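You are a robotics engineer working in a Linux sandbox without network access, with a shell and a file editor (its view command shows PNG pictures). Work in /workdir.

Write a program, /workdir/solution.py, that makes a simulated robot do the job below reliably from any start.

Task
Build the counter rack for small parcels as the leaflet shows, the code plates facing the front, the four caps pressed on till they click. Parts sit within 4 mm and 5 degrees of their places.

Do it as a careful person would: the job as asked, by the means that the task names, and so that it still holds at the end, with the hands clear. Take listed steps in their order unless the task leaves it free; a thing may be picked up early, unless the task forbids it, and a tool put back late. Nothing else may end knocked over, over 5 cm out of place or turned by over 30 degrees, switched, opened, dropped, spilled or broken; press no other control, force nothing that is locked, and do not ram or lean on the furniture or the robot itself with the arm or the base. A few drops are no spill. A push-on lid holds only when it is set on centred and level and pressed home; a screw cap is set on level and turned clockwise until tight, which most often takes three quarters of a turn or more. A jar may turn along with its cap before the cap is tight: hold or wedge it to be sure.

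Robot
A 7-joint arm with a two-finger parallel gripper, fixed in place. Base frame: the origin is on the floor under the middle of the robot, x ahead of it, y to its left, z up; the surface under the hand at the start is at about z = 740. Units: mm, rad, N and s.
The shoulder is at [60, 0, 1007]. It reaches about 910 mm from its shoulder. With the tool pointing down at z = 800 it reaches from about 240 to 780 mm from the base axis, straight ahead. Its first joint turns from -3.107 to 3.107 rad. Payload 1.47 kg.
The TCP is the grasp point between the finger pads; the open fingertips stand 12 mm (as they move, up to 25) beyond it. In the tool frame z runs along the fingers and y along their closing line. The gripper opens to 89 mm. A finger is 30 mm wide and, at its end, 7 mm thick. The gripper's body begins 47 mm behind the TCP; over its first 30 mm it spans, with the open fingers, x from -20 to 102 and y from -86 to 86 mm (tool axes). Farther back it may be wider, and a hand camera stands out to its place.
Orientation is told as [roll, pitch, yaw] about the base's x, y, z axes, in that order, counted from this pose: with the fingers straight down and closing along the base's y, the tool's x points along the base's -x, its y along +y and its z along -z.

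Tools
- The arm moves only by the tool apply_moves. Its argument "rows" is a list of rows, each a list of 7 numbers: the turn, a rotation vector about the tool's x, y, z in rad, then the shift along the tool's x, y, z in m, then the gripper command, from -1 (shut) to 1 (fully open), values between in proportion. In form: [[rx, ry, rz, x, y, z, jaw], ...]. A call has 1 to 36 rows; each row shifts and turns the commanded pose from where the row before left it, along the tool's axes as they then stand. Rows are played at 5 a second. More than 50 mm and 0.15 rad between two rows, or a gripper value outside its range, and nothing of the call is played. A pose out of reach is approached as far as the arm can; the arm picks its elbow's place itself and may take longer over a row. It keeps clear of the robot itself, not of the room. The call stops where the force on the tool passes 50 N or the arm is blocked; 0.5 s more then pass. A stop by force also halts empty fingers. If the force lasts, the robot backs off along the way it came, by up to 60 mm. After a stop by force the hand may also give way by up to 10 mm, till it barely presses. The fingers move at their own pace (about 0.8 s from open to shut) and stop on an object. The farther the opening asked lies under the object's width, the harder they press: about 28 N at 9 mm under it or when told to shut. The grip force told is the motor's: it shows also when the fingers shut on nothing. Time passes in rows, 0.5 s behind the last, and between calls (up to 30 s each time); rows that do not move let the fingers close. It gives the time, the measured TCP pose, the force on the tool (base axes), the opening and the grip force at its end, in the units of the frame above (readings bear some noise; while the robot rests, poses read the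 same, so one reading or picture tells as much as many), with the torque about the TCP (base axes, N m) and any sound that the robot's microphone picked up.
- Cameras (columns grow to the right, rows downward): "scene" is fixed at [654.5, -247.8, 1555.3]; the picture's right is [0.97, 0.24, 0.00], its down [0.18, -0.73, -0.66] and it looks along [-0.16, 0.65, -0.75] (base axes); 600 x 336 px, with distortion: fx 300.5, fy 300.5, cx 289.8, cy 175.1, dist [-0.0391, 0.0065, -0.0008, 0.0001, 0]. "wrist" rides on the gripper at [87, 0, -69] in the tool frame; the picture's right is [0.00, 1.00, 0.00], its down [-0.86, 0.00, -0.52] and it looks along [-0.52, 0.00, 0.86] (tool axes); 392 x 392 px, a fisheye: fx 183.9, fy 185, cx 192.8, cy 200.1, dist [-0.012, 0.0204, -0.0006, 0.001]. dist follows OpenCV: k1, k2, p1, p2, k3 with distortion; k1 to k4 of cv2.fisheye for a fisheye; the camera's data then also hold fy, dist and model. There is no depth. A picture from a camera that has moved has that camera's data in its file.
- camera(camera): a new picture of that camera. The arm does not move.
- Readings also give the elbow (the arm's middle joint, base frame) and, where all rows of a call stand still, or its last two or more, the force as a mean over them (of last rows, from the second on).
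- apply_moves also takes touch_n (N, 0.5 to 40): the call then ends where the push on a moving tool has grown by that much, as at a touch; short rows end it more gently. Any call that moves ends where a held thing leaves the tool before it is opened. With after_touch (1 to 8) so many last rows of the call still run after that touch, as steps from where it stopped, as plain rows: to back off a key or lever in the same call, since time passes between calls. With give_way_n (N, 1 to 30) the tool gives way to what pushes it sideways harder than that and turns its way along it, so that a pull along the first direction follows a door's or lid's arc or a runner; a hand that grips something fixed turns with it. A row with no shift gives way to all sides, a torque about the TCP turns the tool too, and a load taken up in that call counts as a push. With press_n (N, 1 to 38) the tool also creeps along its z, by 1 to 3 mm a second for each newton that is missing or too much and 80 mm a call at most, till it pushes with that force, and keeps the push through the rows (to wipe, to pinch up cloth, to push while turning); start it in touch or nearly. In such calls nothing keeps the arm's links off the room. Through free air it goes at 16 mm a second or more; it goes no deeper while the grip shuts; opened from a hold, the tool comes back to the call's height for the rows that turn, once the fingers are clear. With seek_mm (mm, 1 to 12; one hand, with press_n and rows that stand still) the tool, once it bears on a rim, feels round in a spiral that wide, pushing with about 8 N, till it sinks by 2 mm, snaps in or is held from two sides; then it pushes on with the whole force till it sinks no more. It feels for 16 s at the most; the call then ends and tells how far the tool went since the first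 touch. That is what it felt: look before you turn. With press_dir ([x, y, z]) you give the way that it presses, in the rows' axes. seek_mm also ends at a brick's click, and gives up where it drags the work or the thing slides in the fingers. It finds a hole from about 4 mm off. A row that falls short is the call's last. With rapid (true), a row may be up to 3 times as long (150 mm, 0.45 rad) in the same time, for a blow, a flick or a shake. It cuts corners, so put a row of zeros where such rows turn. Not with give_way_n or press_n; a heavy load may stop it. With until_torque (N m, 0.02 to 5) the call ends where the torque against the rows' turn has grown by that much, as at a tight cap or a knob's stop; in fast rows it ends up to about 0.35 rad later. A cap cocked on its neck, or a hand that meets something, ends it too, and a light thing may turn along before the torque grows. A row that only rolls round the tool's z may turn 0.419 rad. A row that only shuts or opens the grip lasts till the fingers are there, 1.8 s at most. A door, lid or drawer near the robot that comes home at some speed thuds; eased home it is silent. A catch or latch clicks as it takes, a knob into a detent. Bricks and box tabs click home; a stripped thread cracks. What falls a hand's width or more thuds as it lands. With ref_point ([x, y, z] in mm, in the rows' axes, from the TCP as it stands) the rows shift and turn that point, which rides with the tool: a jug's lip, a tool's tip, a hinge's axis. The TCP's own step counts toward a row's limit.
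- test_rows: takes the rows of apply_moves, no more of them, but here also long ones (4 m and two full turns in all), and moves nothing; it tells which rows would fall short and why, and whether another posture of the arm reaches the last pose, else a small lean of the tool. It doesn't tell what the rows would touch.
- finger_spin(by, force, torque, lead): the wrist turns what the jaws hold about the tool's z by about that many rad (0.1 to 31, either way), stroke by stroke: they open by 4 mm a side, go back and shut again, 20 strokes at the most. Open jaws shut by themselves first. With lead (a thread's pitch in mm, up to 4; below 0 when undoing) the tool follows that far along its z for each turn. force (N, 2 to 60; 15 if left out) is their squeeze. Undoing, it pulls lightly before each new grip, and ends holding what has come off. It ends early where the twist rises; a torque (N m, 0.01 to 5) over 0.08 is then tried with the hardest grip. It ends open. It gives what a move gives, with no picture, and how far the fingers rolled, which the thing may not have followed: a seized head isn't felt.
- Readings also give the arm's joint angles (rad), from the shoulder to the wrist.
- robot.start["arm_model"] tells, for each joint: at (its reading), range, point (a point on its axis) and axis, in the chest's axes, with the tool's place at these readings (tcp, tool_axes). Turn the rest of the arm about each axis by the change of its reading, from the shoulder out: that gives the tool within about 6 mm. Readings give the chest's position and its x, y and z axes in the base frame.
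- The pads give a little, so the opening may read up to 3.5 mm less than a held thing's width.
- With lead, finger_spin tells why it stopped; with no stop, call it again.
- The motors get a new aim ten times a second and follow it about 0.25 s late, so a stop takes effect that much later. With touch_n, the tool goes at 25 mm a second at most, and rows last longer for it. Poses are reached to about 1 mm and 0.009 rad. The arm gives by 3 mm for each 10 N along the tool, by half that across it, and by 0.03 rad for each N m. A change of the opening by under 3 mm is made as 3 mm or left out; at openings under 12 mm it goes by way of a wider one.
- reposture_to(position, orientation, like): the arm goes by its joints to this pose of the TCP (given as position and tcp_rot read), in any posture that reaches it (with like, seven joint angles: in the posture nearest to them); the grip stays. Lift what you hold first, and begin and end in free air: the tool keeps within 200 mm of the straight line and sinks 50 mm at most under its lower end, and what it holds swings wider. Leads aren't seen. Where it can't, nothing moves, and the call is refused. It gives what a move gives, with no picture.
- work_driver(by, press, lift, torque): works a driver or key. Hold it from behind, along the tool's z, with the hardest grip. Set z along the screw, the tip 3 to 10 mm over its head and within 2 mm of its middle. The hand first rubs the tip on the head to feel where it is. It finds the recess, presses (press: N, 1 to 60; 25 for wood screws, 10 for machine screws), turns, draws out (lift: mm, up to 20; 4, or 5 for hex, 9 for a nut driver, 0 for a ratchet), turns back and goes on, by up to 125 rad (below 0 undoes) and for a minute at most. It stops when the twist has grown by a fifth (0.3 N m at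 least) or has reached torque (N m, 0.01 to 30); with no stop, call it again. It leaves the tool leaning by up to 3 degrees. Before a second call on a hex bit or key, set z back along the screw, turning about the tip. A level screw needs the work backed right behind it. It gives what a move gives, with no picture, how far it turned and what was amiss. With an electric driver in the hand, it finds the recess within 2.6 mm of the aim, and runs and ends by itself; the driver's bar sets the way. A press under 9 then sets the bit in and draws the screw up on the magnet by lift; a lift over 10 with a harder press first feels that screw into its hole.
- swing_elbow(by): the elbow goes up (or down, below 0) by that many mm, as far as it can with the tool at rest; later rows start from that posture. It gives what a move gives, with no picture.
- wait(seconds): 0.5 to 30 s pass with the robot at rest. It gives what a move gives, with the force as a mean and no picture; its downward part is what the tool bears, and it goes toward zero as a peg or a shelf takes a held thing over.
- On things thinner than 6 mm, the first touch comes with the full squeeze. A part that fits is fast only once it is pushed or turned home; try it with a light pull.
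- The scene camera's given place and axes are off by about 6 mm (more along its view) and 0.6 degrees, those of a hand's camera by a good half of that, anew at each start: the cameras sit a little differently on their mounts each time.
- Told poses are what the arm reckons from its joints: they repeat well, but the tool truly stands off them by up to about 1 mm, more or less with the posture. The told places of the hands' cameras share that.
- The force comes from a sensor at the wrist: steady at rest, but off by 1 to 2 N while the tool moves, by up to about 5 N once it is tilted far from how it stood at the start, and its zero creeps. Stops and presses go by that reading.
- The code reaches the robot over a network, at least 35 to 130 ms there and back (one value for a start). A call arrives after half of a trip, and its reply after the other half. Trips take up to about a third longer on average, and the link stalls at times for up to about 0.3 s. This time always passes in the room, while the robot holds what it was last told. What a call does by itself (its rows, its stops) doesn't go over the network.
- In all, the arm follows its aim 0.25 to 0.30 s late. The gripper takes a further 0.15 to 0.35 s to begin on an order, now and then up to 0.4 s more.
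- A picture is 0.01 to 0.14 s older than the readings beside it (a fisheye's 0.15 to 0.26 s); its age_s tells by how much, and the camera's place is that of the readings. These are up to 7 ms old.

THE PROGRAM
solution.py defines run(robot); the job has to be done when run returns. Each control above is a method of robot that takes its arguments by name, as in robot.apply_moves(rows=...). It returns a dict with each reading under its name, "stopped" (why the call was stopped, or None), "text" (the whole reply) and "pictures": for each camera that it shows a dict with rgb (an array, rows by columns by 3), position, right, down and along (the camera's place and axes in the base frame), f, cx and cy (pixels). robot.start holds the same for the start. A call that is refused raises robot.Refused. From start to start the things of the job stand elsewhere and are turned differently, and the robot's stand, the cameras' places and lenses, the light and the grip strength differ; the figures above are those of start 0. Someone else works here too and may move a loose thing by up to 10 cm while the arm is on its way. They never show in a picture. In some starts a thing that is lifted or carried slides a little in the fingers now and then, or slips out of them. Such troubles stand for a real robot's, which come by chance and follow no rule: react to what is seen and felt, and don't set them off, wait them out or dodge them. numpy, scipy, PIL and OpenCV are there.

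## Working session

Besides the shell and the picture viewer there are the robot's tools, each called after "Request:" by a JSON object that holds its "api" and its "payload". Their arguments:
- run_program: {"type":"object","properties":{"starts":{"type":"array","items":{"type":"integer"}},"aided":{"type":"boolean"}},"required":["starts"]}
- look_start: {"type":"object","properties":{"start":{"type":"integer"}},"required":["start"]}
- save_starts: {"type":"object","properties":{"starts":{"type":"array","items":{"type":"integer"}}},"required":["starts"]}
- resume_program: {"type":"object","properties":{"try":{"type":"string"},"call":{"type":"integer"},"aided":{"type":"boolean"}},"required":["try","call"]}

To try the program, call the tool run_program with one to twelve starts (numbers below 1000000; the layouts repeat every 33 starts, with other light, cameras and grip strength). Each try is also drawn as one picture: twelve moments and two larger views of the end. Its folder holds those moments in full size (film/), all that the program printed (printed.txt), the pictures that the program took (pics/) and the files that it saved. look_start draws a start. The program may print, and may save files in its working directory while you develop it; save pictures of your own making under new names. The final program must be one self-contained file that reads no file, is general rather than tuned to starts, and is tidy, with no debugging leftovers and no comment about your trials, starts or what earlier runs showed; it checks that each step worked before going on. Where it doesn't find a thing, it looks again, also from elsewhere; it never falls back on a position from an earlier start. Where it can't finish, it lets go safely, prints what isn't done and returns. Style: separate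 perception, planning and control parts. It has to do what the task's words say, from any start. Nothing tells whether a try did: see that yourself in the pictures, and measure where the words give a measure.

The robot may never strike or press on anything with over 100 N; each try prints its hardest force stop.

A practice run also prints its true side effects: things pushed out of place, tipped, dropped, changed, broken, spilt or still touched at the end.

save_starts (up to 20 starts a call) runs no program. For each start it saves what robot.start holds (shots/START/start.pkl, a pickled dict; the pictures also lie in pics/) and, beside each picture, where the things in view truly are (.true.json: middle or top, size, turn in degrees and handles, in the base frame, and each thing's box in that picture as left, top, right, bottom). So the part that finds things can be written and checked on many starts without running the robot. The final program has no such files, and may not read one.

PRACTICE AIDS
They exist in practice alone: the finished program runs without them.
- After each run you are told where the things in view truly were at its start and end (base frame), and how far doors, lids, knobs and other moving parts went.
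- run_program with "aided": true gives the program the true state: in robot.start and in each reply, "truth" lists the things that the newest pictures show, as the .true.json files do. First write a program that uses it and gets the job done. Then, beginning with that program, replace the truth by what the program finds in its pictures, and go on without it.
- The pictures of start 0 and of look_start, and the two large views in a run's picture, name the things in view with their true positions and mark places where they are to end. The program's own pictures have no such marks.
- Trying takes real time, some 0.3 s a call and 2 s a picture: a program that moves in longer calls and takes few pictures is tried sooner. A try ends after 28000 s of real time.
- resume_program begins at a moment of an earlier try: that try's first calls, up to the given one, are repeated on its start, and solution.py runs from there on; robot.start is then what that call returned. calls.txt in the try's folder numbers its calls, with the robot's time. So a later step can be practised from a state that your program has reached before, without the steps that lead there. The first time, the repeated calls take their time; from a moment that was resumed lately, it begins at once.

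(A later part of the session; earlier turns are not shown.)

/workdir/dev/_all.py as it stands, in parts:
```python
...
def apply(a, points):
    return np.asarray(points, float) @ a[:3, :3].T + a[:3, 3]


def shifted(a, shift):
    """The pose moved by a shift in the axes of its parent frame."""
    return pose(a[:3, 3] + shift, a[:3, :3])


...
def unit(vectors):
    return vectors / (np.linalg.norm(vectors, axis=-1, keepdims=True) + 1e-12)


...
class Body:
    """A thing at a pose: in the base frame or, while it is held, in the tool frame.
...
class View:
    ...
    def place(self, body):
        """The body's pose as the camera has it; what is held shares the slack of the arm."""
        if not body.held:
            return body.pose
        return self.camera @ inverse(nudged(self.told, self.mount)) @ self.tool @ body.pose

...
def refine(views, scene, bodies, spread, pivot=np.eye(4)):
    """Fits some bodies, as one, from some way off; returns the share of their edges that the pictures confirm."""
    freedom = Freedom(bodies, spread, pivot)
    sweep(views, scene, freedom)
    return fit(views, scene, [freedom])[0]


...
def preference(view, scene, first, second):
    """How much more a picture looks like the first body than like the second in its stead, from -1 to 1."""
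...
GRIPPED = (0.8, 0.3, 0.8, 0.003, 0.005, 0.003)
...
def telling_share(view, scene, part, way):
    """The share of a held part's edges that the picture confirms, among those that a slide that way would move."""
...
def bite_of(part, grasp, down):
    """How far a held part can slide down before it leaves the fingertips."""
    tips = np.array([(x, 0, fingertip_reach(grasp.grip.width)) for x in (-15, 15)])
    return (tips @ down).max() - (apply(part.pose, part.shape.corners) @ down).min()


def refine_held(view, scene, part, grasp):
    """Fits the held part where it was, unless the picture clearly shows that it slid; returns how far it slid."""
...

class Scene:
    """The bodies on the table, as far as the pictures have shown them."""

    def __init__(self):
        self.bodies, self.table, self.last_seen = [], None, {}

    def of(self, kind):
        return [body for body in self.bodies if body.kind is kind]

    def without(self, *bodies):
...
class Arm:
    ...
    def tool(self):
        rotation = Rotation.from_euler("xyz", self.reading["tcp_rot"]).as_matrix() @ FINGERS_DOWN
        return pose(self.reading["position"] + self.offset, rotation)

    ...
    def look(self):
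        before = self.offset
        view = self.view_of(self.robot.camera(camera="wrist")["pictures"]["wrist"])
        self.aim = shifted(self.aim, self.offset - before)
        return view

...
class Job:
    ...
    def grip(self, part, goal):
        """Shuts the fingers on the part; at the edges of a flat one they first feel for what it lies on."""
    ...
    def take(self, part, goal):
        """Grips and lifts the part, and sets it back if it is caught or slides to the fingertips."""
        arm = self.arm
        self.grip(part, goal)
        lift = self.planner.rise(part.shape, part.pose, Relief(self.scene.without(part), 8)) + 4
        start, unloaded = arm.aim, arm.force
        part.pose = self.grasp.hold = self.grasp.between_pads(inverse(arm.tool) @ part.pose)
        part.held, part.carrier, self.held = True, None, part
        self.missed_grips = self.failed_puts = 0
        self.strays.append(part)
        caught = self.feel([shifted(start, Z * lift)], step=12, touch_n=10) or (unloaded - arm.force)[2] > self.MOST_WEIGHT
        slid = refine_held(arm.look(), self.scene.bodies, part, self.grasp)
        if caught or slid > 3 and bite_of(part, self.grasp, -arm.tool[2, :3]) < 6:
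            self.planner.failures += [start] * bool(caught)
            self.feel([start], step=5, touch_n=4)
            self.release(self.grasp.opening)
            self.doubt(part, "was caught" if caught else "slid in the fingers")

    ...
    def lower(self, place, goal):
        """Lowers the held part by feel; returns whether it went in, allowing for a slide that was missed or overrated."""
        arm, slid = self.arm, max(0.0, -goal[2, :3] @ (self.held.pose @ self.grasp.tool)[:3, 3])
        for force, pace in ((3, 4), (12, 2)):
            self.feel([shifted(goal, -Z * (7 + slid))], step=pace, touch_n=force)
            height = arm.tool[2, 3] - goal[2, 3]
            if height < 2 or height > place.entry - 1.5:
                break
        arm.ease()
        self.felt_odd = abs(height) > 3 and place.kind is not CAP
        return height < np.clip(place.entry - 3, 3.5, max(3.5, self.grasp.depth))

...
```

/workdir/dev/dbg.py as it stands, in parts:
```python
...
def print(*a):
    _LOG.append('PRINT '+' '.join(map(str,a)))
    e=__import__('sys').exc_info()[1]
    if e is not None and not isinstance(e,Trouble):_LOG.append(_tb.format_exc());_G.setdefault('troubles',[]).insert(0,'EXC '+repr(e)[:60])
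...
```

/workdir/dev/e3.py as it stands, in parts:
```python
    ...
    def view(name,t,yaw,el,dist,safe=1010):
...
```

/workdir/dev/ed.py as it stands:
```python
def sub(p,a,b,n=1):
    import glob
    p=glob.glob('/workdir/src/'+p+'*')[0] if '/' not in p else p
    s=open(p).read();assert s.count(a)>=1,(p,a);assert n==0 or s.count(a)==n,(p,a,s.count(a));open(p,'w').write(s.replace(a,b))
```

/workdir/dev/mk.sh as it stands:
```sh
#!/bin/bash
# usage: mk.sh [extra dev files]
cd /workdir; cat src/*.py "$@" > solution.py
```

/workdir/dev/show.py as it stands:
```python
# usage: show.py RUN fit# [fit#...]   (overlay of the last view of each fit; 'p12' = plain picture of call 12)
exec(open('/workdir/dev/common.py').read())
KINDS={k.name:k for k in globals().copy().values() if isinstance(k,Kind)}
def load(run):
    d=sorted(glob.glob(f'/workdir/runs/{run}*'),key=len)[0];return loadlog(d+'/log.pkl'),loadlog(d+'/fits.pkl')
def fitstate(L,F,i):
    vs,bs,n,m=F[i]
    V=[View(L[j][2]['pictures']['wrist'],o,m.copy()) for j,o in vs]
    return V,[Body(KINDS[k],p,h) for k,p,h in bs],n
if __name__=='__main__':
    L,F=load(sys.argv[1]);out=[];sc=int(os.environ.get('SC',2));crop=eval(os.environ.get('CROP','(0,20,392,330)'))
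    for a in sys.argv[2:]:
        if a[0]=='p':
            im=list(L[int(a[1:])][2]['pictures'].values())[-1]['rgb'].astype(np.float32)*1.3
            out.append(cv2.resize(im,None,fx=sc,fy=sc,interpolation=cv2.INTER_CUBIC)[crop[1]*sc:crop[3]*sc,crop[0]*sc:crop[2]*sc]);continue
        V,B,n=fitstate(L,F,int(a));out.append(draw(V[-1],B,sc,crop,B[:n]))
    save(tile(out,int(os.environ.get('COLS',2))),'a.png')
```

View /workdir/dev/a.png

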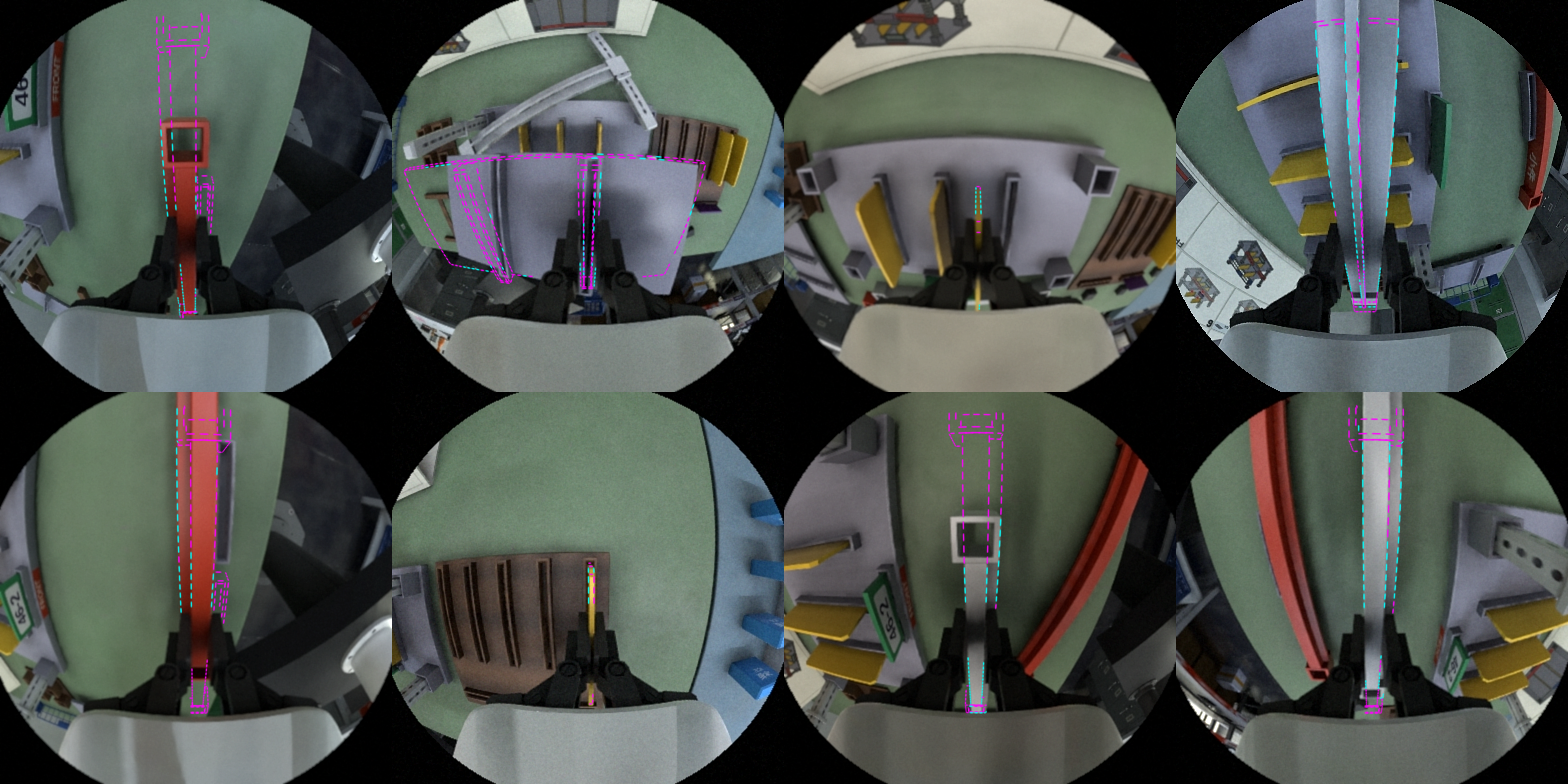

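```bash
cd /workdir; cat > dev/t_al3.py <<'E'
exec(open('/workdir/dev/show.py').read().split("if __name__")[0])
import pickle,time
R=pickle.load(open('/workdir/dev/al.pkl','rb'))
for run,k,kind,ta,td in R:
    if ta>float(sys.argv[1]):continue
    L,F=load(run);V,B,n=fitstate(L,F,k);view=V[-1];part=B[0];others=B[1:]
    down=unit(-view.tool[2,:3]*[1,0,1]);along=np.cross(Y,down);t=time.process_time()
    here=Body(part.kind,view.tool@part.pose)
    S=[s for s in range(-100,101,8)]
    P=[preference(view,others,Body(part.kind,view.tool@shifted(part.pose,along*s)),here) for s in S]
    i=np.argmax(P)
    print(run,k,kind,'%.2f best pref %.2f at %d cpu %.1f'%(ta,P[i],S[i],time.process_time()-t))
E
python dev/t_al3.py 0.3; python - <<'E'
import glob,re,collections
D=collections.defaultdict(list)
for d in sorted(glob.glob('/workdir/runs/0[34]*_start*/log.txt')):
    L=open(d).read().split('\n')
    for i,l in enumerate(L[:-2]):
        if "'step': 4, 'touch_n': 3}" in l and "'step': 2, 'touch_n': 12}" in L[i+1] and 'LOWER' in L[i+2]:
            z=float(re.search(r'left \(\S+ \S+ (\S+)',l)[1]);m=re.search(r'LOWER (.*) (True|False) height (\S+)',L[i+2])
            D[m[1]].append((round(-z-7),round(float(m[3]))))
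for k,v in D.items():print(k,len(v),sorted(collections.Counter(v).items(),reverse=True)[:28])
E
```

```text
030_start11 57 post 0.25 best pref 0.41 at -84 cpu 7.4
034_start29 77 rear beam 0.26 best pref -0.05 at 4 cpu 10.2
035_start27 68 front beam 0.02 best pref 0.73 at -60 cpu 9.1
035_start3 101 shelf panel 0.30 best pref -0.05 at 4 cpu 12.6
035_start3 110 shelf panel 0.15 best pref 0.06 at 4 cpu 11.9
035_start32 46 divider 0.04 best pref 0.13 at 12 cpu 3.9
036_start1 65 rear beam 0.08 best pref 0.67 at 36 cpu 13.5
036_start48 93 purple code plate 0.24 best pref 0.14 at 4 cpu 3.4
036_start50 43 post 0.29 best pref 0.44 at 68 cpu 6.6
040_start131 86 purple code plate 0.30 best pref 0.16 at -36 cpu 3.7
041_start48 70 front beam 0.03 best pref 0.48 at 28 cpu 8.6
042_start200 102 divider 0.04 best pref 0.67 at -52 cpu 4.2
042_start201 87 purple code plate 0.28 best pref 0.17 at -36 cpu 3.3
047_start13 1 green code plate 0.23 best pref 0.20 at 4 cpu 3.9
047_start9 59 rear beam 0.07 best pref 0.69 at -60 cpu 7.1
048_start221 58 rear beam 0.03 best pref 0.72 at 44 cpu 7.2
cap 41 [((3, 4), 1), ((3, 3), 12), ((3, 2), 7), ((2, 8), 1), ((2, 7), 1), ((2, 3), 2), ((2, 2), 15), ((-1, 2), 1), ((-2, 2), 1)]
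green code plate 18 [((8, 0), 4), ((7, 1), 1), ((7, 0), 4), ((7, -1), 2), ((6, 0), 3), ((5, 4), 1), ((5, -1), 1), ((2, 2), 1), ((-1, 2), 1)]
rear beam 26 [((88, -5), 1), ((88, -6), 1), ((88, -8), 1), ((4, 2), 3), ((3, 3), 3), ((3, 2), 2), ((2, 2), 15)]
post 29 [((33, 7), 1), ((32, 3), 1), ((23, 1), 2), ((22, 0), 1), ((15, 4), 1), ((14, 26), 2), ((14, 1), 1), ((14, -1), 1), ((13, -1), 1), ((11, 11), 1), ((11, -1), 1), ((6, 6), 1), ((5, 5), 2), ((5, 4), 1), ((4, 4), 1), ((3, 3), 3), ((2, 2), 5), ((0, 5), 1), ((0, 4), 1), ((0, 2), 1)]
purple code plate 5 [((7, 0), 1), ((3, 2), 2), ((2, -1), 1), ((-1, 0), 1)]
wire back 27 [((6, 7), 1), ((6, 2), 2), ((4, 5), 1), ((4, 3), 1), ((3, 3), 5), ((3, 2), 5), ((2, 2), 12)]
divider 21 [((8, 7), 1), ((8, 6), 1), ((6, 5), 1), ((6, 4), 1), ((6, 2), 1), ((5, 1), 1), ((5, 0), 4), ((3, 2), 2), ((3, 1), 1), ((2, 2), 2), ((2, 1), 3), ((1, 0), 1), ((0, 1), 1), ((-1, 2), 1)]
front beam 6 [((4, 4), 1), ((2, 2), 4), ((2, 1), 1)]
```

```bash
cd /workdir; cat > /tmp/e.py <<'E'
import sys;sys.path.insert(0,'/workdir/dev')
from ed import sub
sub('45','''class Scene:
''','''def held_elsewhere(view, scene, part):
    """Whether the picture clearly shows a held part off along the pads, as when it was moved just before the grip."""
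    along, others = unit(np.cross(view.tool[2, :3], Y)), [body for body in scene if body is not part]
    if telling_share(view, others, part, along) > 0.25:
        return False
    ends = apply(part.pose, part.shape.corners) @ along
    shifts = np.arange(max(-105, -15 - ends.max()), min(105, 15 - ends.min()), 5.0)
    twins = [Body(part.kind, shifted(part.pose, along * shift), True) for shift in shifts]
    for twin in twins:
        refine([view], others, [twin], (1.5, *GRIPPED[1:]))
    twin = max(twins, key=lambda twin: telling_share(view, others, twin, along))
    there, here = (Body(part.kind, view.tool @ body.pose) for body in (twin, part))
    return telling_share(view, others, twin, along) > 0.45 and preference(view, others, there, here) > 0.3


class Scene:
''')
sub('80','''        """Grips and lifts the part, and sets it back if it is caught or slides to the fingertips."""
        arm = self.arm
''','''        """Grips and lifts the part, and sets it back if it is caught, slides to the fingertips or is not held as meant."""
        arm, bodies = self.arm, self.scene.bodies
''')
sub('80','''        slid = refine_held(arm.look(), self.scene.bodies, part, self.grasp)
        if caught or slid > 3 and bite_of(part, self.grasp, -arm.tool[2, :3]) < 6:
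''','''        view = arm.look()
        slipping = refine_held(view, bodies, part, self.grasp) > 3 and bite_of(part, self.grasp, -arm.tool[2, :3]) < 6
        if caught or slipping or held_elsewhere(view, bodies, part):
''')
sub('80','''"was caught" if caught else "slid in the fingers")''','''"was caught" if caught else "slid in the fingers" if slipping else "was not held as meant")''')
sub('80','''            if height < 2 or height > place.entry - 1.5:''','''            if height < 2 or height > min(place.entry - 1.5, 0.94 * place.entry):''')
E
python /tmp/e.py; dev/mk.sh; python dev/lint.py; cat > dev/t_al4.py <<'E'
exec(open('/workdir/dev/show.py').read().split("if __name__")[0])
import pickle,time
R=pickle.load(open('/workdir/dev/al.pkl','rb'))
for run,k,kind,ta,td in R:
    if ta>0.27:continue
    L,F=load(run);V,B,n=fitstate(L,F,k)
    print(run,k,kind,round(ta,2),held_elsewhere(V[-1],B,B[0]))
E
python dev/t_al4.py; grep -n "class Body" -A22 src/*.py | head -40
```

```text
UNUSED G run
attrs never read set()
unknown attrs {'default_rng', 'apply_moves', 'start', 'swing_elbow', 'permutation', 'Refused', 'choice', 'uniform', 'reposture_to'}
unused local candidates score
unused local candidates score
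long []
030_start11 57 post 0.25 False
034_start29 77 rear beam 0.26 False
035_start27 68 front beam 0.02 True
035_start3 110 shelf panel 0.15 False
035_start32 46 divider 0.04 False
036_start1 65 rear beam 0.08 True
036_start48 93 purple code plate 0.24 False
041_start48 70 front beam 0.03 True
042_start200 102 divider 0.04 False
047_start13 1 green code plate 0.23 False
047_start9 59 rear beam 0.07 True
048_start221 58 rear beam 0.03 True
src/20_parts.py:241:class Body:
src/20_parts.py-242-    """A thing at a pose: in the base frame or, while it is held, in the tool frame.
src/20_parts.py-243-
src/20_parts.py-244-    `leads` tell, for each flip of its kind, how much the evidence so far favours this pose over the flipped one.
src/20_parts.py-245-    """
src/20_parts.py-246-
src/20_parts.py-247-    def __init__(self, kind, at, held=False, shape=None, carrier=None):
src/20_parts.py-248-        self.kind, self.shape, self.pose, self.held, self.carrier = kind, shape or kind.shape, at, held, carrier
src/20_parts.py-249-        self.leads = np.array([0, np.inf, np.inf, np.inf])[:len(kind.flips) if kind else 1]
src/20_parts.py-250-
src/20_parts.py-251-    @property
src/20_parts.py-252-    def middle(self):
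src/20_parts.py-253-        return apply(self.pose, self.shape.middle)
src/20_parts.py-254-
src/20_parts.py-255-    @property
src/20_parts.py-256-    def length(self):
src/20_parts.py-257-        """The vector from one end to the other."""
src/20_parts.py-258-        size = self.shape.high - self.shape.low
src/20_parts.py-259-        return self.pose[:3, size.argmax()] * size.max()
src/20_parts.py-260-
```

```bash
cd /workdir; dev/mk.sh dev/dbg.py
```

```text
(no output)
```

Request:
{"api": "run_program", "payload": {"starts": [221,9,27,48]}}

```text
start 221: the program ran to its end; ended at 962 s after 448 calls; force stops 0; side effects: none; picture: runs/050_start221/film.png
truly, at the start (base frame, mm): rack base middle [580.0, 267.0, 762.0], turned -43.0 degrees; rack post middle [414.0, 503.0, 833.0], turned -45.0 degrees; rack post middle [450.0, 466.0, 833.0], turned -45.0 degrees; rack post middle [374.0, 463.0, 833.0], turned -45.0 degrees; rack post middle [411.0, 426.0, 833.0], turned -45.0 degrees; front beam middle [355.0, 194.0, 753.0], turned -46.0 degrees; rear beam middle [435.0, 202.0, 753.0], turned -49.0 degrees; shelf panel middle [249.0, 383.0, 764.0], turned 45.0 degrees; wire back middle [374.0, 662.0, 766.0], turned -151.0 degrees; shelf divider middle [699.0, 136.0, 768.0], turned -45.0 degrees; shelf divider middle [727.0, 107.0, 768.0], turned -45.0 degrees; shelf divider middle [755.0, 79.0, 768.0], turned -45.0 degrees; shelf divider middle [783.0, 51.0, 768.0], turned -45.0 degrees; shelf divider middle [812.0, 23.0, 768.0], turned -45.0 degrees; code plate middle [637.0, 35.0, 763.0], turned -45.0 degrees; code plate middle [711.0, -39.0, 763.0], turned -45.0 degrees
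truly, at the end (base frame, mm): rack base middle [580.0, 267.0, 762.0], turned -43.0 degrees; rack post middle [714.0, 228.0, 843.0], turned -43.0 degrees; rack post middle [530.0, 397.0, 843.0], turned -43.0 degrees; rack post middle [630.0, 136.0, 843.0], turned -42.0 degrees; rack post middle [446.0, 306.0, 843.0], turned -42.0 degrees; front beam middle [537.0, 219.0, 853.0], turned -43.0 degrees; rear beam middle [622.0, 312.0, 853.0], turned 137.0 degrees; shelf panel middle [580.0, 266.0, 865.0], turned -43.0 degrees; wire back middle [623.0, 313.0, 892.0], turned 137.0 degrees; shelf divider middle [553.0, 292.0, 887.0], turned -43.0 degrees; shelf divider middle [608.0, 240.0, 887.0], turned -42.0 degrees; code plate middle [530.0, 213.0, 774.0], turned -43.0 degrees; code plate middle [531.0, 212.0, 861.0], turned -43.0 degrees; post cap middle [630.0, 136.0, 928.0], turned -42.0 degrees; post cap middle [446.0, 306.0, 928.0], turned 48.0 degrees; post cap middle [714.0, 228.0, 928.0], turned -42.0 degrees
seated 19 calls 449 cpu 208 troubles ['divider slipped out of the fingers*1', 'slid post 23*1', 'front beam is not where it was see*1', 'slid shelf panel 6*1', 'cap slipped out of the fingers*1']

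start 9: the program ran to its end; ended at 2232 s after 925 calls; force stops 0; side effects: none; picture: runs/050_start9/film.png
truly, at the start (base frame, mm): rack base middle [501.0, 376.0, 762.0], turned -45.0 degrees; rack post middle [378.0, 609.0, 833.0], turned -45.0 degrees; rack post middle [415.0, 572.0, 833.0], turned -45.0 degrees; rack post middle [339.0, 569.0, 833.0], turned -45.0 degrees; rack post middle [375.0, 532.0, 833.0], turned -45.0 degrees; front beam middle [358.0, 199.0, 753.0], turned -62.0 degrees; rear beam middle [405.0, 280.0, 753.0], turned 135.0 degrees; shelf panel middle [214.0, 489.0, 764.0], turned 45.0 degrees; wire back middle [156.0, 605.0, 766.0], turned -131.0 degrees; shelf divider middle [663.0, 242.0, 768.0], turned -45.0 degrees; shelf divider middle [692.0, 214.0, 768.0], turned -45.0 degrees; shelf divider middle [720.0, 185.0, 768.0], turned -45.0 degrees; shelf divider middle [748.0, 157.0, 768.0], turned -45.0 degrees; shelf divider middle [776.0, 129.0, 768.0], turned -45.0 degrees; code plate middle [602.0, 141.0, 763.0], turned -45.0 degrees; code plate middle [675.0, 67.0, 763.0], turned -45.0 degrees
truly, at the end (base frame, mm): rack base middle [501.0, 376.0, 762.0], turned -45.0 degrees; rack post middle [633.0, 331.0, 844.0], turned -45.0 degrees; rack post middle [545.0, 244.0, 843.0], turned -45.0 degrees; rack post middle [456.0, 508.0, 843.0], turned -45.0 degrees; rack post middle [368.0, 421.0, 843.0], turned -45.0 degrees; front beam middle [455.0, 331.0, 853.0], turned -45.0 degrees; rear beam middle [544.0, 419.0, 853.0], turned 135.0 degrees; shelf panel middle [501.0, 376.0, 865.0], turned -45.0 degrees; wire back middle [545.0, 420.0, 892.0], turned -45.0 degrees; shelf divider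 middle [499.0, 377.0, 779.0], turned -45.0 degrees; shelf divider middle [540.0, 337.0, 779.0], turned 135.0 degrees; shelf divider middle [474.0, 403.0, 887.0], turned -45.0 degrees; shelf divider middle [528.0, 349.0, 887.0], turned -45.0 degrees; code plate middle [449.0, 324.0, 774.0], turned -45.0 degrees; code plate middle [449.0, 324.0, 861.0], turned -45.0 degrees; post cap middle [368.0, 421.0, 928.0], turned -45.0 degrees
seated 19 calls 926 cpu 787 troubles ['slid divider 7*1', 'divider slipped out of the fingers*6', 'divider had to be slid*6', 'divider does not sit where it was *3', 'posture*1', 'slid purple code plate 6*1', 'purple code plate slid in the fing*1', 'purple code plate slipped out of t*1']

start 27: the program ran to its end; ended at 730 s after 382 calls; force stops 0; side effects: none; picture: runs/050_start27/film.png
truly, at the start (base frame, mm): rack base middle [522.0, 340.0, 762.0], turned -43.0 degrees; rack post middle [378.0, 609.0, 833.0], turned -45.0 degrees; rack post middle [415.0, 572.0, 833.0], turned -45.0 degrees; rack post middle [339.0, 569.0, 833.0], turned -45.0 degrees; rack post middle [375.0, 532.0, 833.0], turned -45.0 degrees; front beam middle [312.0, 263.0, 753.0], turned -34.0 degrees; rear beam middle [450.0, 237.0, 753.0], turned 133.0 degrees; shelf panel middle [243.0, 676.0, 749.0], turned 17.0 degrees; wire back middle [557.0, 515.0, 766.0], turned 141.0 degrees; shelf divider middle [663.0, 242.0, 768.0], turned -45.0 degrees; shelf divider middle [692.0, 214.0, 768.0], turned -45.0 degrees; shelf divider middle [720.0, 185.0, 768.0], turned -45.0 degrees; shelf divider middle [748.0, 157.0, 768.0], turned -45.0 degrees; shelf divider middle [776.0, 129.0, 768.0], turned -45.0 degrees; code plate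 middle [602.0, 141.0, 763.0], turned -45.0 degrees; code plate middle [675.0, 67.0, 763.0], turned -45.0 degrees
truly, at the end (base frame, mm): rack base middle [522.0, 340.0, 762.0], turned -43.0 degrees; rack post middle [655.0, 300.0, 843.0], turned -43.0 degrees; rack post middle [571.0, 209.0, 843.0], turned -43.0 degrees; rack post middle [473.0, 471.0, 843.0], turned -44.0 degrees; rack post middle [389.0, 381.0, 843.0], turned -43.0 degrees; front beam middle [478.0, 294.0, 853.0], turned -43.0 degrees; rear beam middle [565.0, 385.0, 853.0], turned 137.0 degrees; shelf panel middle [522.0, 340.0, 865.0], turned -43.0 degrees; wire back middle [565.0, 386.0, 892.0], turned 137.0 degrees; shelf divider middle [495.0, 367.0, 887.0], turned -43.0 degrees; shelf divider middle [551.0, 315.0, 887.0], turned -43.0 degrees; code plate middle [472.0, 286.0, 774.0], turned -43.0 degrees; code plate middle [472.0, 286.0, 861.0], turned -43.0 degrees; post cap middle [389.0, 381.0, 928.0], turned -43.0 degrees; post cap middle [571.0, 210.0, 928.0], turned -43.0 degrees; post cap middle [473.0, 471.0, 928.0], turned -44.0 degrees
seated 19 calls 383 cpu 121 troubles []

start 48: the program ran to its end; ended at 741 s after 384 calls; force stops 0; side effects: none; picture: runs/050_start48/film.png
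truly, at the start (base frame, mm): rack base middle [496.0, 336.0, 762.0], turned -54.0 degrees; rack post middle [343.0, 573.0, 833.0], turned -45.0 degrees; rack post middle [380.0, 537.0, 833.0], turned -45.0 degrees; rack post middle [303.0, 534.0, 833.0], turned -45.0 degrees; rack post middle [340.0, 497.0, 833.0], turned -45.0 degrees; front beam middle [317.0, 165.0, 753.0], turned -39.0 degrees; rear beam middle [345.0, 254.0, 753.0], turned 125.0 degrees; shelf panel middle [178.0, 454.0, 764.0], turned 45.0 degrees; wire back middle [236.0, 680.0, 766.0], turned 47.0 degrees; shelf divider middle [628.0, 206.0, 768.0], turned -45.0 degrees; shelf divider middle [656.0, 178.0, 768.0], turned -45.0 degrees; shelf divider middle [684.0, 150.0, 768.0], turned -45.0 degrees; shelf divider middle [713.0, 122.0, 768.0], turned -45.0 degrees; shelf divider middle [741.0, 93.0, 768.0], turned -45.0 degrees; code plate middle [566.0, 105.0, 763.0], turned -45.0 degrees; code plate middle [640.0, 32.0, 763.0], turned -45.0 degrees
truly, at the end (base frame, mm): rack base middle [496.0, 336.0, 762.0], turned -54.0 degrees; rack post middle [619.0, 271.0, 843.0], turned -54.0 degrees; rack post middle [472.0, 473.0, 843.0], turned -54.0 degrees; rack post middle [519.0, 198.0, 843.0], turned -54.0 degrees; rack post middle [372.0, 400.0, 843.0], turned -54.0 degrees; front beam middle [444.0, 298.0, 853.0], turned -54.0 degrees; rear beam middle [545.0, 372.0, 853.0], turned 126.0 degrees; shelf panel middle [496.0, 335.0, 865.0], turned -54.0 degrees; wire back middle [546.0, 372.0, 892.0], turned 126.0 degrees; shelf divider middle [462.0, 381.0, 779.0], turned -54.0 degrees; shelf divider middle [496.0, 336.0, 779.0], turned -54.0 degrees; shelf divider middle [474.0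, 366.0, 887.0], turned -54.0 degrees; shelf divider middle [518.0, 305.0, 887.0], turned -54.0 degrees; code plate middle [435.0, 292.0, 774.0], turned -54.0 degrees; code plate middle [436.0, 292.0, 861.0], turned -54.0 degrees; post cap middle [372.0, 400.0, 928.0], turned -144.0 degrees
seated 19 calls 385 cpu 132 troubles []
```

```bash
cd /workdir; grep -nE "GRASP|TROUBLE|SLID|SLIDE|EXAMINED|LOWER|SEATED|POSTURE" runs/050_start9/log.txt | cut -c1-170 | sed -n 1,110p
```

```text
5:[ 24    70] GRASP green code plate at [ 0.  0. 36.] out [0. 0. 1.] w 3.9 tilt 0 slant 0 depth 22 open 26 -> step
18:[ 37    91] LOWER green code plate True height -0.6 q [-0.3  1.4] 
20:[ 40    95] SEATED green code plate (0.2 0.3 0.1 | -0.0 0.0 -0.3)
22:[ 42   100] GRASP divider at [ 0.  0. 46.] out [0. 0. 1.] w 3.1 tilt 0 slant 0 depth 31 open 25 -> step
35:[ 55   122] LOWER divider True height 0.5 q [0. 0.] 
37:[ 58   126] SEATED divider (-0.1 0.4 -0.1 | -0.1 -0.0 -0.2)
39:[ 60   130] GRASP divider at [ 0.  0. 46.] out [0. 0. 1.] w 3.1 tilt 0 slant 1 depth 31 open 25 -> step
42:[ 65   137]   fit#15 held divider SLID 6.7 tell 0.82 (0.3 -0.3 6.7 | -0.0 0.0 -0.1)
51:[ 72   150] LOWER divider True height 1.0 q [ 0.  -0.1] 
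53:[ 75   154] SEATED divider (0.0 0.1 0.3 | -0.1 -0.1 0.0)
55:[ 77   157] GRASP divider at [ 0.  0. 46.] out [0. 0. 1.] w 3.1 tilt 0 slant 0 depth 31 open 25 -> step
61:[ 85   173] TROUBLE the divider slipped out of the fingers
66:[104   216]   EXAMINED 1.04 [506. 369. 777.] up[ 0.4 -0.4 -0.8]
70:[109   257] SLIDE divider [ 14.2 -14.1   0. ] drag slant 20
71:[109   257] TROUBLE the divider had to be slid
76:[128   300]   EXAMINED 1.08 [506. 369. 777.] up[ 0.4 -0.4 -0.8]
81:[134   343] SLIDE divider [ -0. -40.   0.] drag slant 20
82:[134   343] TROUBLE the divider had to be slid
87:[153   385]   EXAMINED 1.03 [505. 369. 777.] up[ 0.4 -0.4 -0.8]
91:[158   428] SLIDE divider [63.7 63.6  0. ] drag slant 20
92:[158   428] TROUBLE the divider had to be slid
97:[177   472]   EXAMINED 1.06 [506. 369. 777.] up[ 0.4 -0.4 -0.8]
101:[182   514] SLIDE divider [40.  0.  0.] drag slant 20
102:[182   514] TROUBLE the divider had to be slid
109:[203   557]   EXAMINED 1.01 [505. 370. 779.] up[ 0.4 -0.4 -0.8]
113:[208   604] SLIDE divider [-84.7 -85.    0. ] push slant 0
114:[208   604] TROUBLE the divider had to be slid
119:[227   645]   EXAMINED 1.38 [504. 346. 763.] up[ 0.7 -0.7 -0.2]
124:[233   694] SLIDE divider [85.  84.7  0. ] drag slant 0
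125:[233   694] TROUBLE the divider had to be slid
130:[252   737]   EXAMINED 1.40 [551. 388. 764.] up[ 0.7 -0.7 -0.2]
134:[254   756] GRASP divider at [-1.6 42.  23. ] out [-1.  0.  0.] w 46 tilt 20 slant 24 depth 1.9 open 68 -> table[648. -56. 742.] up[-1.  0.  0.]
145:[268   778] LOWER divider True height 2.5 q [ 0.5 -1.9] 
149:[273   791] GRASP divider at [-1.6  0.  23. ] out [-1.  0.  0.] w 46 tilt 40 slant 40 depth 1.9 open 68 -> tray[735. 202. 795.] up[-0.  1. -0.]
157:[284   812] TROUBLE the divider slipped out of the fingers
162:[303   854]   EXAMINED 1.46 [666.   8. 745.] up[0.8 0.6 0.1]
166:[305   871] GRASP divider at [ -1.6 -14.   23. ] out [-1.  0.  0.] w 46 tilt -40 slant 39 depth 1.9 open 61 -> tray[707. 230. 795.] up[-0.  1. -0.]
179:[319   896] LOWER divider True height 0.5 q [-0.1  2.1] 
181:[322   899] TROUBLE the divider does not sit where it was put
186:[341   943]   EXAMINED 1.23 [686. 220. 795.] up[-0.7 -0.7 -0. ]
190:[344   962] GRASP divider at [ 0.  0. 46.] out [0. 0. 1.] w 3.1 tilt 40 slant 51 depth 22 open 25 -> step
196:[352   980] TROUBLE the divider slipped out of the fingers
201:[371  1022]   EXAMINED 1.47 [530. 338. 769.] up[-0.  1. -0.]
208:[376  1042] GRASP divider at [ 1.6  0.  23. ] out [ 1. -0. -0.] w 46 tilt -30 slant 30 depth 1.9 open 61 -> tray[617. 124. 795.] up[ 0. -1.  0.]
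221:[390  1068] LOWER divider True height -0.9 q [ 0.1 -2.7] 
223:[393  1072] TROUBLE the divider does not sit where it was put
225:[397  1088] POSTURE True [-0.6 -0.1 -0.1  1.7 -0.   1.4  0. ] None
231:[417  1130]   EXAMINED 1.33 [588. 129. 792.] up[ 0.7 -0.7 -0. ]
235:[419  1147] GRASP divider at [  0. -20.  46.] out [0. 0. 1.] w 3.1 tilt 50 slant 45 depth 31 open 25 -> tray[718. 186. 746.] up[-0.  0.  1.]
241:[427  1165] TROUBLE the divider slipped out of the fingers
247:[447  1209]   EXAMINED 1.32 [611. 212. 757.] up[-0.2 -1.   0. ]
251:[449  1225] GRASP divider at [ 1.6  0.  23. ] out [ 1. -0. -0.] w 46 tilt -30 slant 15 depth 1.9 open 68 -> tray[735. 203. 796.] up[-0.  1. -0.]
258:[459  1244] TROUBLE the divider slipped out of the fingers
263:[478  1288]   EXAMINED 1.32 [696. 200. 760.] up[-0.3 -0.9 -0. ]
267:[480  1306] GRASP divider at [ -1.6 -14.   23. ] out [-1.  0.  0.] w 46 tilt 40 slant 41 depth 1.9 open 68 -> tray[617. 124. 796.] up[ 0. -1.  0.]
274:[490  1324] TROUBLE the divider slipped out of the fingers
280:[510  1369]   EXAMINED 1.41 [673. 184. 760.] up[-0.1 -1.  -0. ]
284:[512  1386] GRASP divider at [ -1.6 -14.   23. ] out [-1.  0.  0.] w 46 tilt 40 slant 41 depth 1.9 open 68 -> tray[617. 125. 796.] up[ 0. -1.  0.]
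297:[526  1412] LOWER divider True height 0.9 q [-1.1  0.9] 
299:[529  1415] TROUBLE the divider does not sit where it was put
306:[550  1460]   EXAMINED 1.30 [589. 128. 792.] up[-0.7  0.7 -0. ]
310:[552  1473] GRASP divider at [ 0. 20. 46.] out [0. 0. 1.] w 3.1 tilt 40 slant 54 depth 22 open 25 -> step
322:[564  1495] LOWER divider True height 1.8 q [ 1.1 -1.4] 
324:[567  1499] SEATED divider (0.2 -0.1 0.1 | 0.0 0.0 0.1)
327:[570  1504] GRASP post at [  0.   0. 175.] out [0. 0. 1.] w 16 tilt 0 slant 0 depth 48 open 38 -> step
339:[582  1527] LOWER post True height 1.1 q [0.3 0.2] 
341:[585  1531] SEATED post (-0.4 0.0 0.3 | 0.2 0.0 0.0)
343:[587  1533] GRASP post at [  0.   0. 175.] out [0. 0. 1.] w 16 tilt 0 slant 0 depth 48 open 38 -> step
355:[599  1557] LOWER post True height 1.4 q [0.3 0.2] 
357:[602  1561] SEATED post (-0.3 -0.1 0.2 | 0.2 -0.0 -0.0)
359:[604  1563] GRASP post at [  0.   0. 175.] out [0. 0. 1.] w 16 tilt 10 slant 10 depth 48 open 38 -> step
371:[616  1587] LOWER post True height 1.0 q [ 0.2 -0.4] 
373:[619  1591] SEATED post (-0.0 0.1 0.4 | 0.2 0.2 0.0)
375:[621  1595] GRASP post at [  0.   0. 175.] out [0. 0. 1.] w 16 tilt 10 slant 11 depth 48 open 38 -> step
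387:[633  1624] LOWER post True height 0.7 q [ 0.2 -0.2] 
389:[636  1628] SEATED post (0.5 -0.1 0.0 | 0.3 0.2 -0.0)
392:[638  1633] GRASP rear beam at [ 0.  0. 26.] out [0. 0. 1.] w 11.8 tilt 0 slant 0 depth 8.5 open 34 -> step
407:[652  1660] LOWER rear beam True height 2.4 q [0.2 1.6] 
411:[663  1678] SEATED rear beam (-0.2 0.3 0.8 | 0.1 -0.4 -0.1)
414:[665  1682] GRASP front beam at [ 0.  0. 26.] out [0. 0. 1.] w 11.8 tilt 0 slant 0 depth 8.5 open 34 -> step
428:[677  1706] LOWER front beam True height 0.9 q [ 0.8 -1.4] 
430:[680  1709] SEATED front beam (-0.4 -0.1 1.0 | 0.3 0.1 -0.1)
432:[682  1714] GRASP shelf panel at [-38.   0.  19.] out [0. 0. 1.] w 11.4 tilt 0 slant 0 depth 9 open 33 -> step
446:[694  1739] LOWER shelf panel False height 9.9 q [0.7 0.2] 
453:[699  1746] LOWER shelf panel True height 0.6 q [0.7 0.2] 
455:[702  1750] SEATED shelf panel (-0.3 0.7 1.1 | 0.5 -0.1 0.0)
457:[704  1756] GRASP purple code plate at [ 0.  0. 36.] out [0. 0. 1.] w 3.9 tilt 0 slant 0 depth 9 open 26 -> step
460:[709  1763]   fit#127 held purple code plate SLID 5.6 tell 0.38 (-0.5 0.1 5.6 | 0.0 -0.5 0.0)
462:[712  1769] TROUBLE the purple code plate slid in the fingers
467:[731  1814]   EXAMINED 1.07 [674.  67. 763.] up[0. 0. 1.]
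471:[733  1830] GRASP purple code plate at [ 0.  0. 36.] out [0. 0. 1.] w 3.9 tilt 0 slant 2 depth 9 open 26 -> step
474:[739  1841] TROUBLE the purple code plate slipped out of the fingers
479:[758  1884]   EXAMINED 1.13 [674.  67. 764.] up[0. 0. 1.]
483:[760  1900] GRASP purple code plate at [ 0.  0. 36.] out [0. 0. 1.] w 3.9 tilt 0 slant 2 depth 9 open 26 -> step
516:[772  1923] LOWER purple code plate True height 0.2 q [0.7 1.6] 
518:[775  1927] SEATED purple code plate (0.3 0.2 1.2 | -0.0 -0.0 0.2)
520:[777  1933] GRASP divider at [ 0.  0. 46.] out [0. 0. 1.] w 3.1 tilt 10 slant 10 depth 31 open 25 -> step
534:[789  1958] LOWER divider True height -0.2 q [0.8 0.2] 
536:[792  1962] SEATED divider (-0.7 0.9 1.5 | -0.0 -0.1 0.0)
538:[794  1967] GRASP divider at [ 0.  0. 46.] out [0. 0. 1.] w 3.1 tilt 10 slant 10 depth 31 open 25 -> step
552:[806  1990] LOWER divider True height -0.4 q [0.7 0.1] 
554:[809  1994] SEATED divider (-0.7 1.6 1.7 | -0.1 -0.0 -0.1)
556:[811  2000] GRASP wire back at [ 0.  0. 52.] out [0. 0. 1.] w 8 tilt 0 slant 0 depth 19 open 30 -> step
570:[823  2028] LOWER wire back True height 2.0 q [ 0.9 -1.3] 
572:[826  2031] SEATED wire back (-0.7 -0.1 0.7 | 0.2 0.2 0.1)
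574:[828  2038] GRASP cap at [ 0.   0.  14.5] out [0. 0. 1.] w 23 tilt 0 slant 0 depth 11.5 open 45 -> step
588:[840  2060] LOWER cap True height 0.1 q [1.1 0.4] 
594:[850  2079] SEATED cap (-0.9 -0.4 0.6 | -0.0 0.0 -0.0)
596:[852  2085] GRASP cap at [ 0.   0.  14.5] out [0. 0. 1.] w 23 tilt 0 slant 0 depth 11.5 open 45 -> step
610:[864  2110] LOWER cap True height 1.8 q [0.7 0.3] 
```

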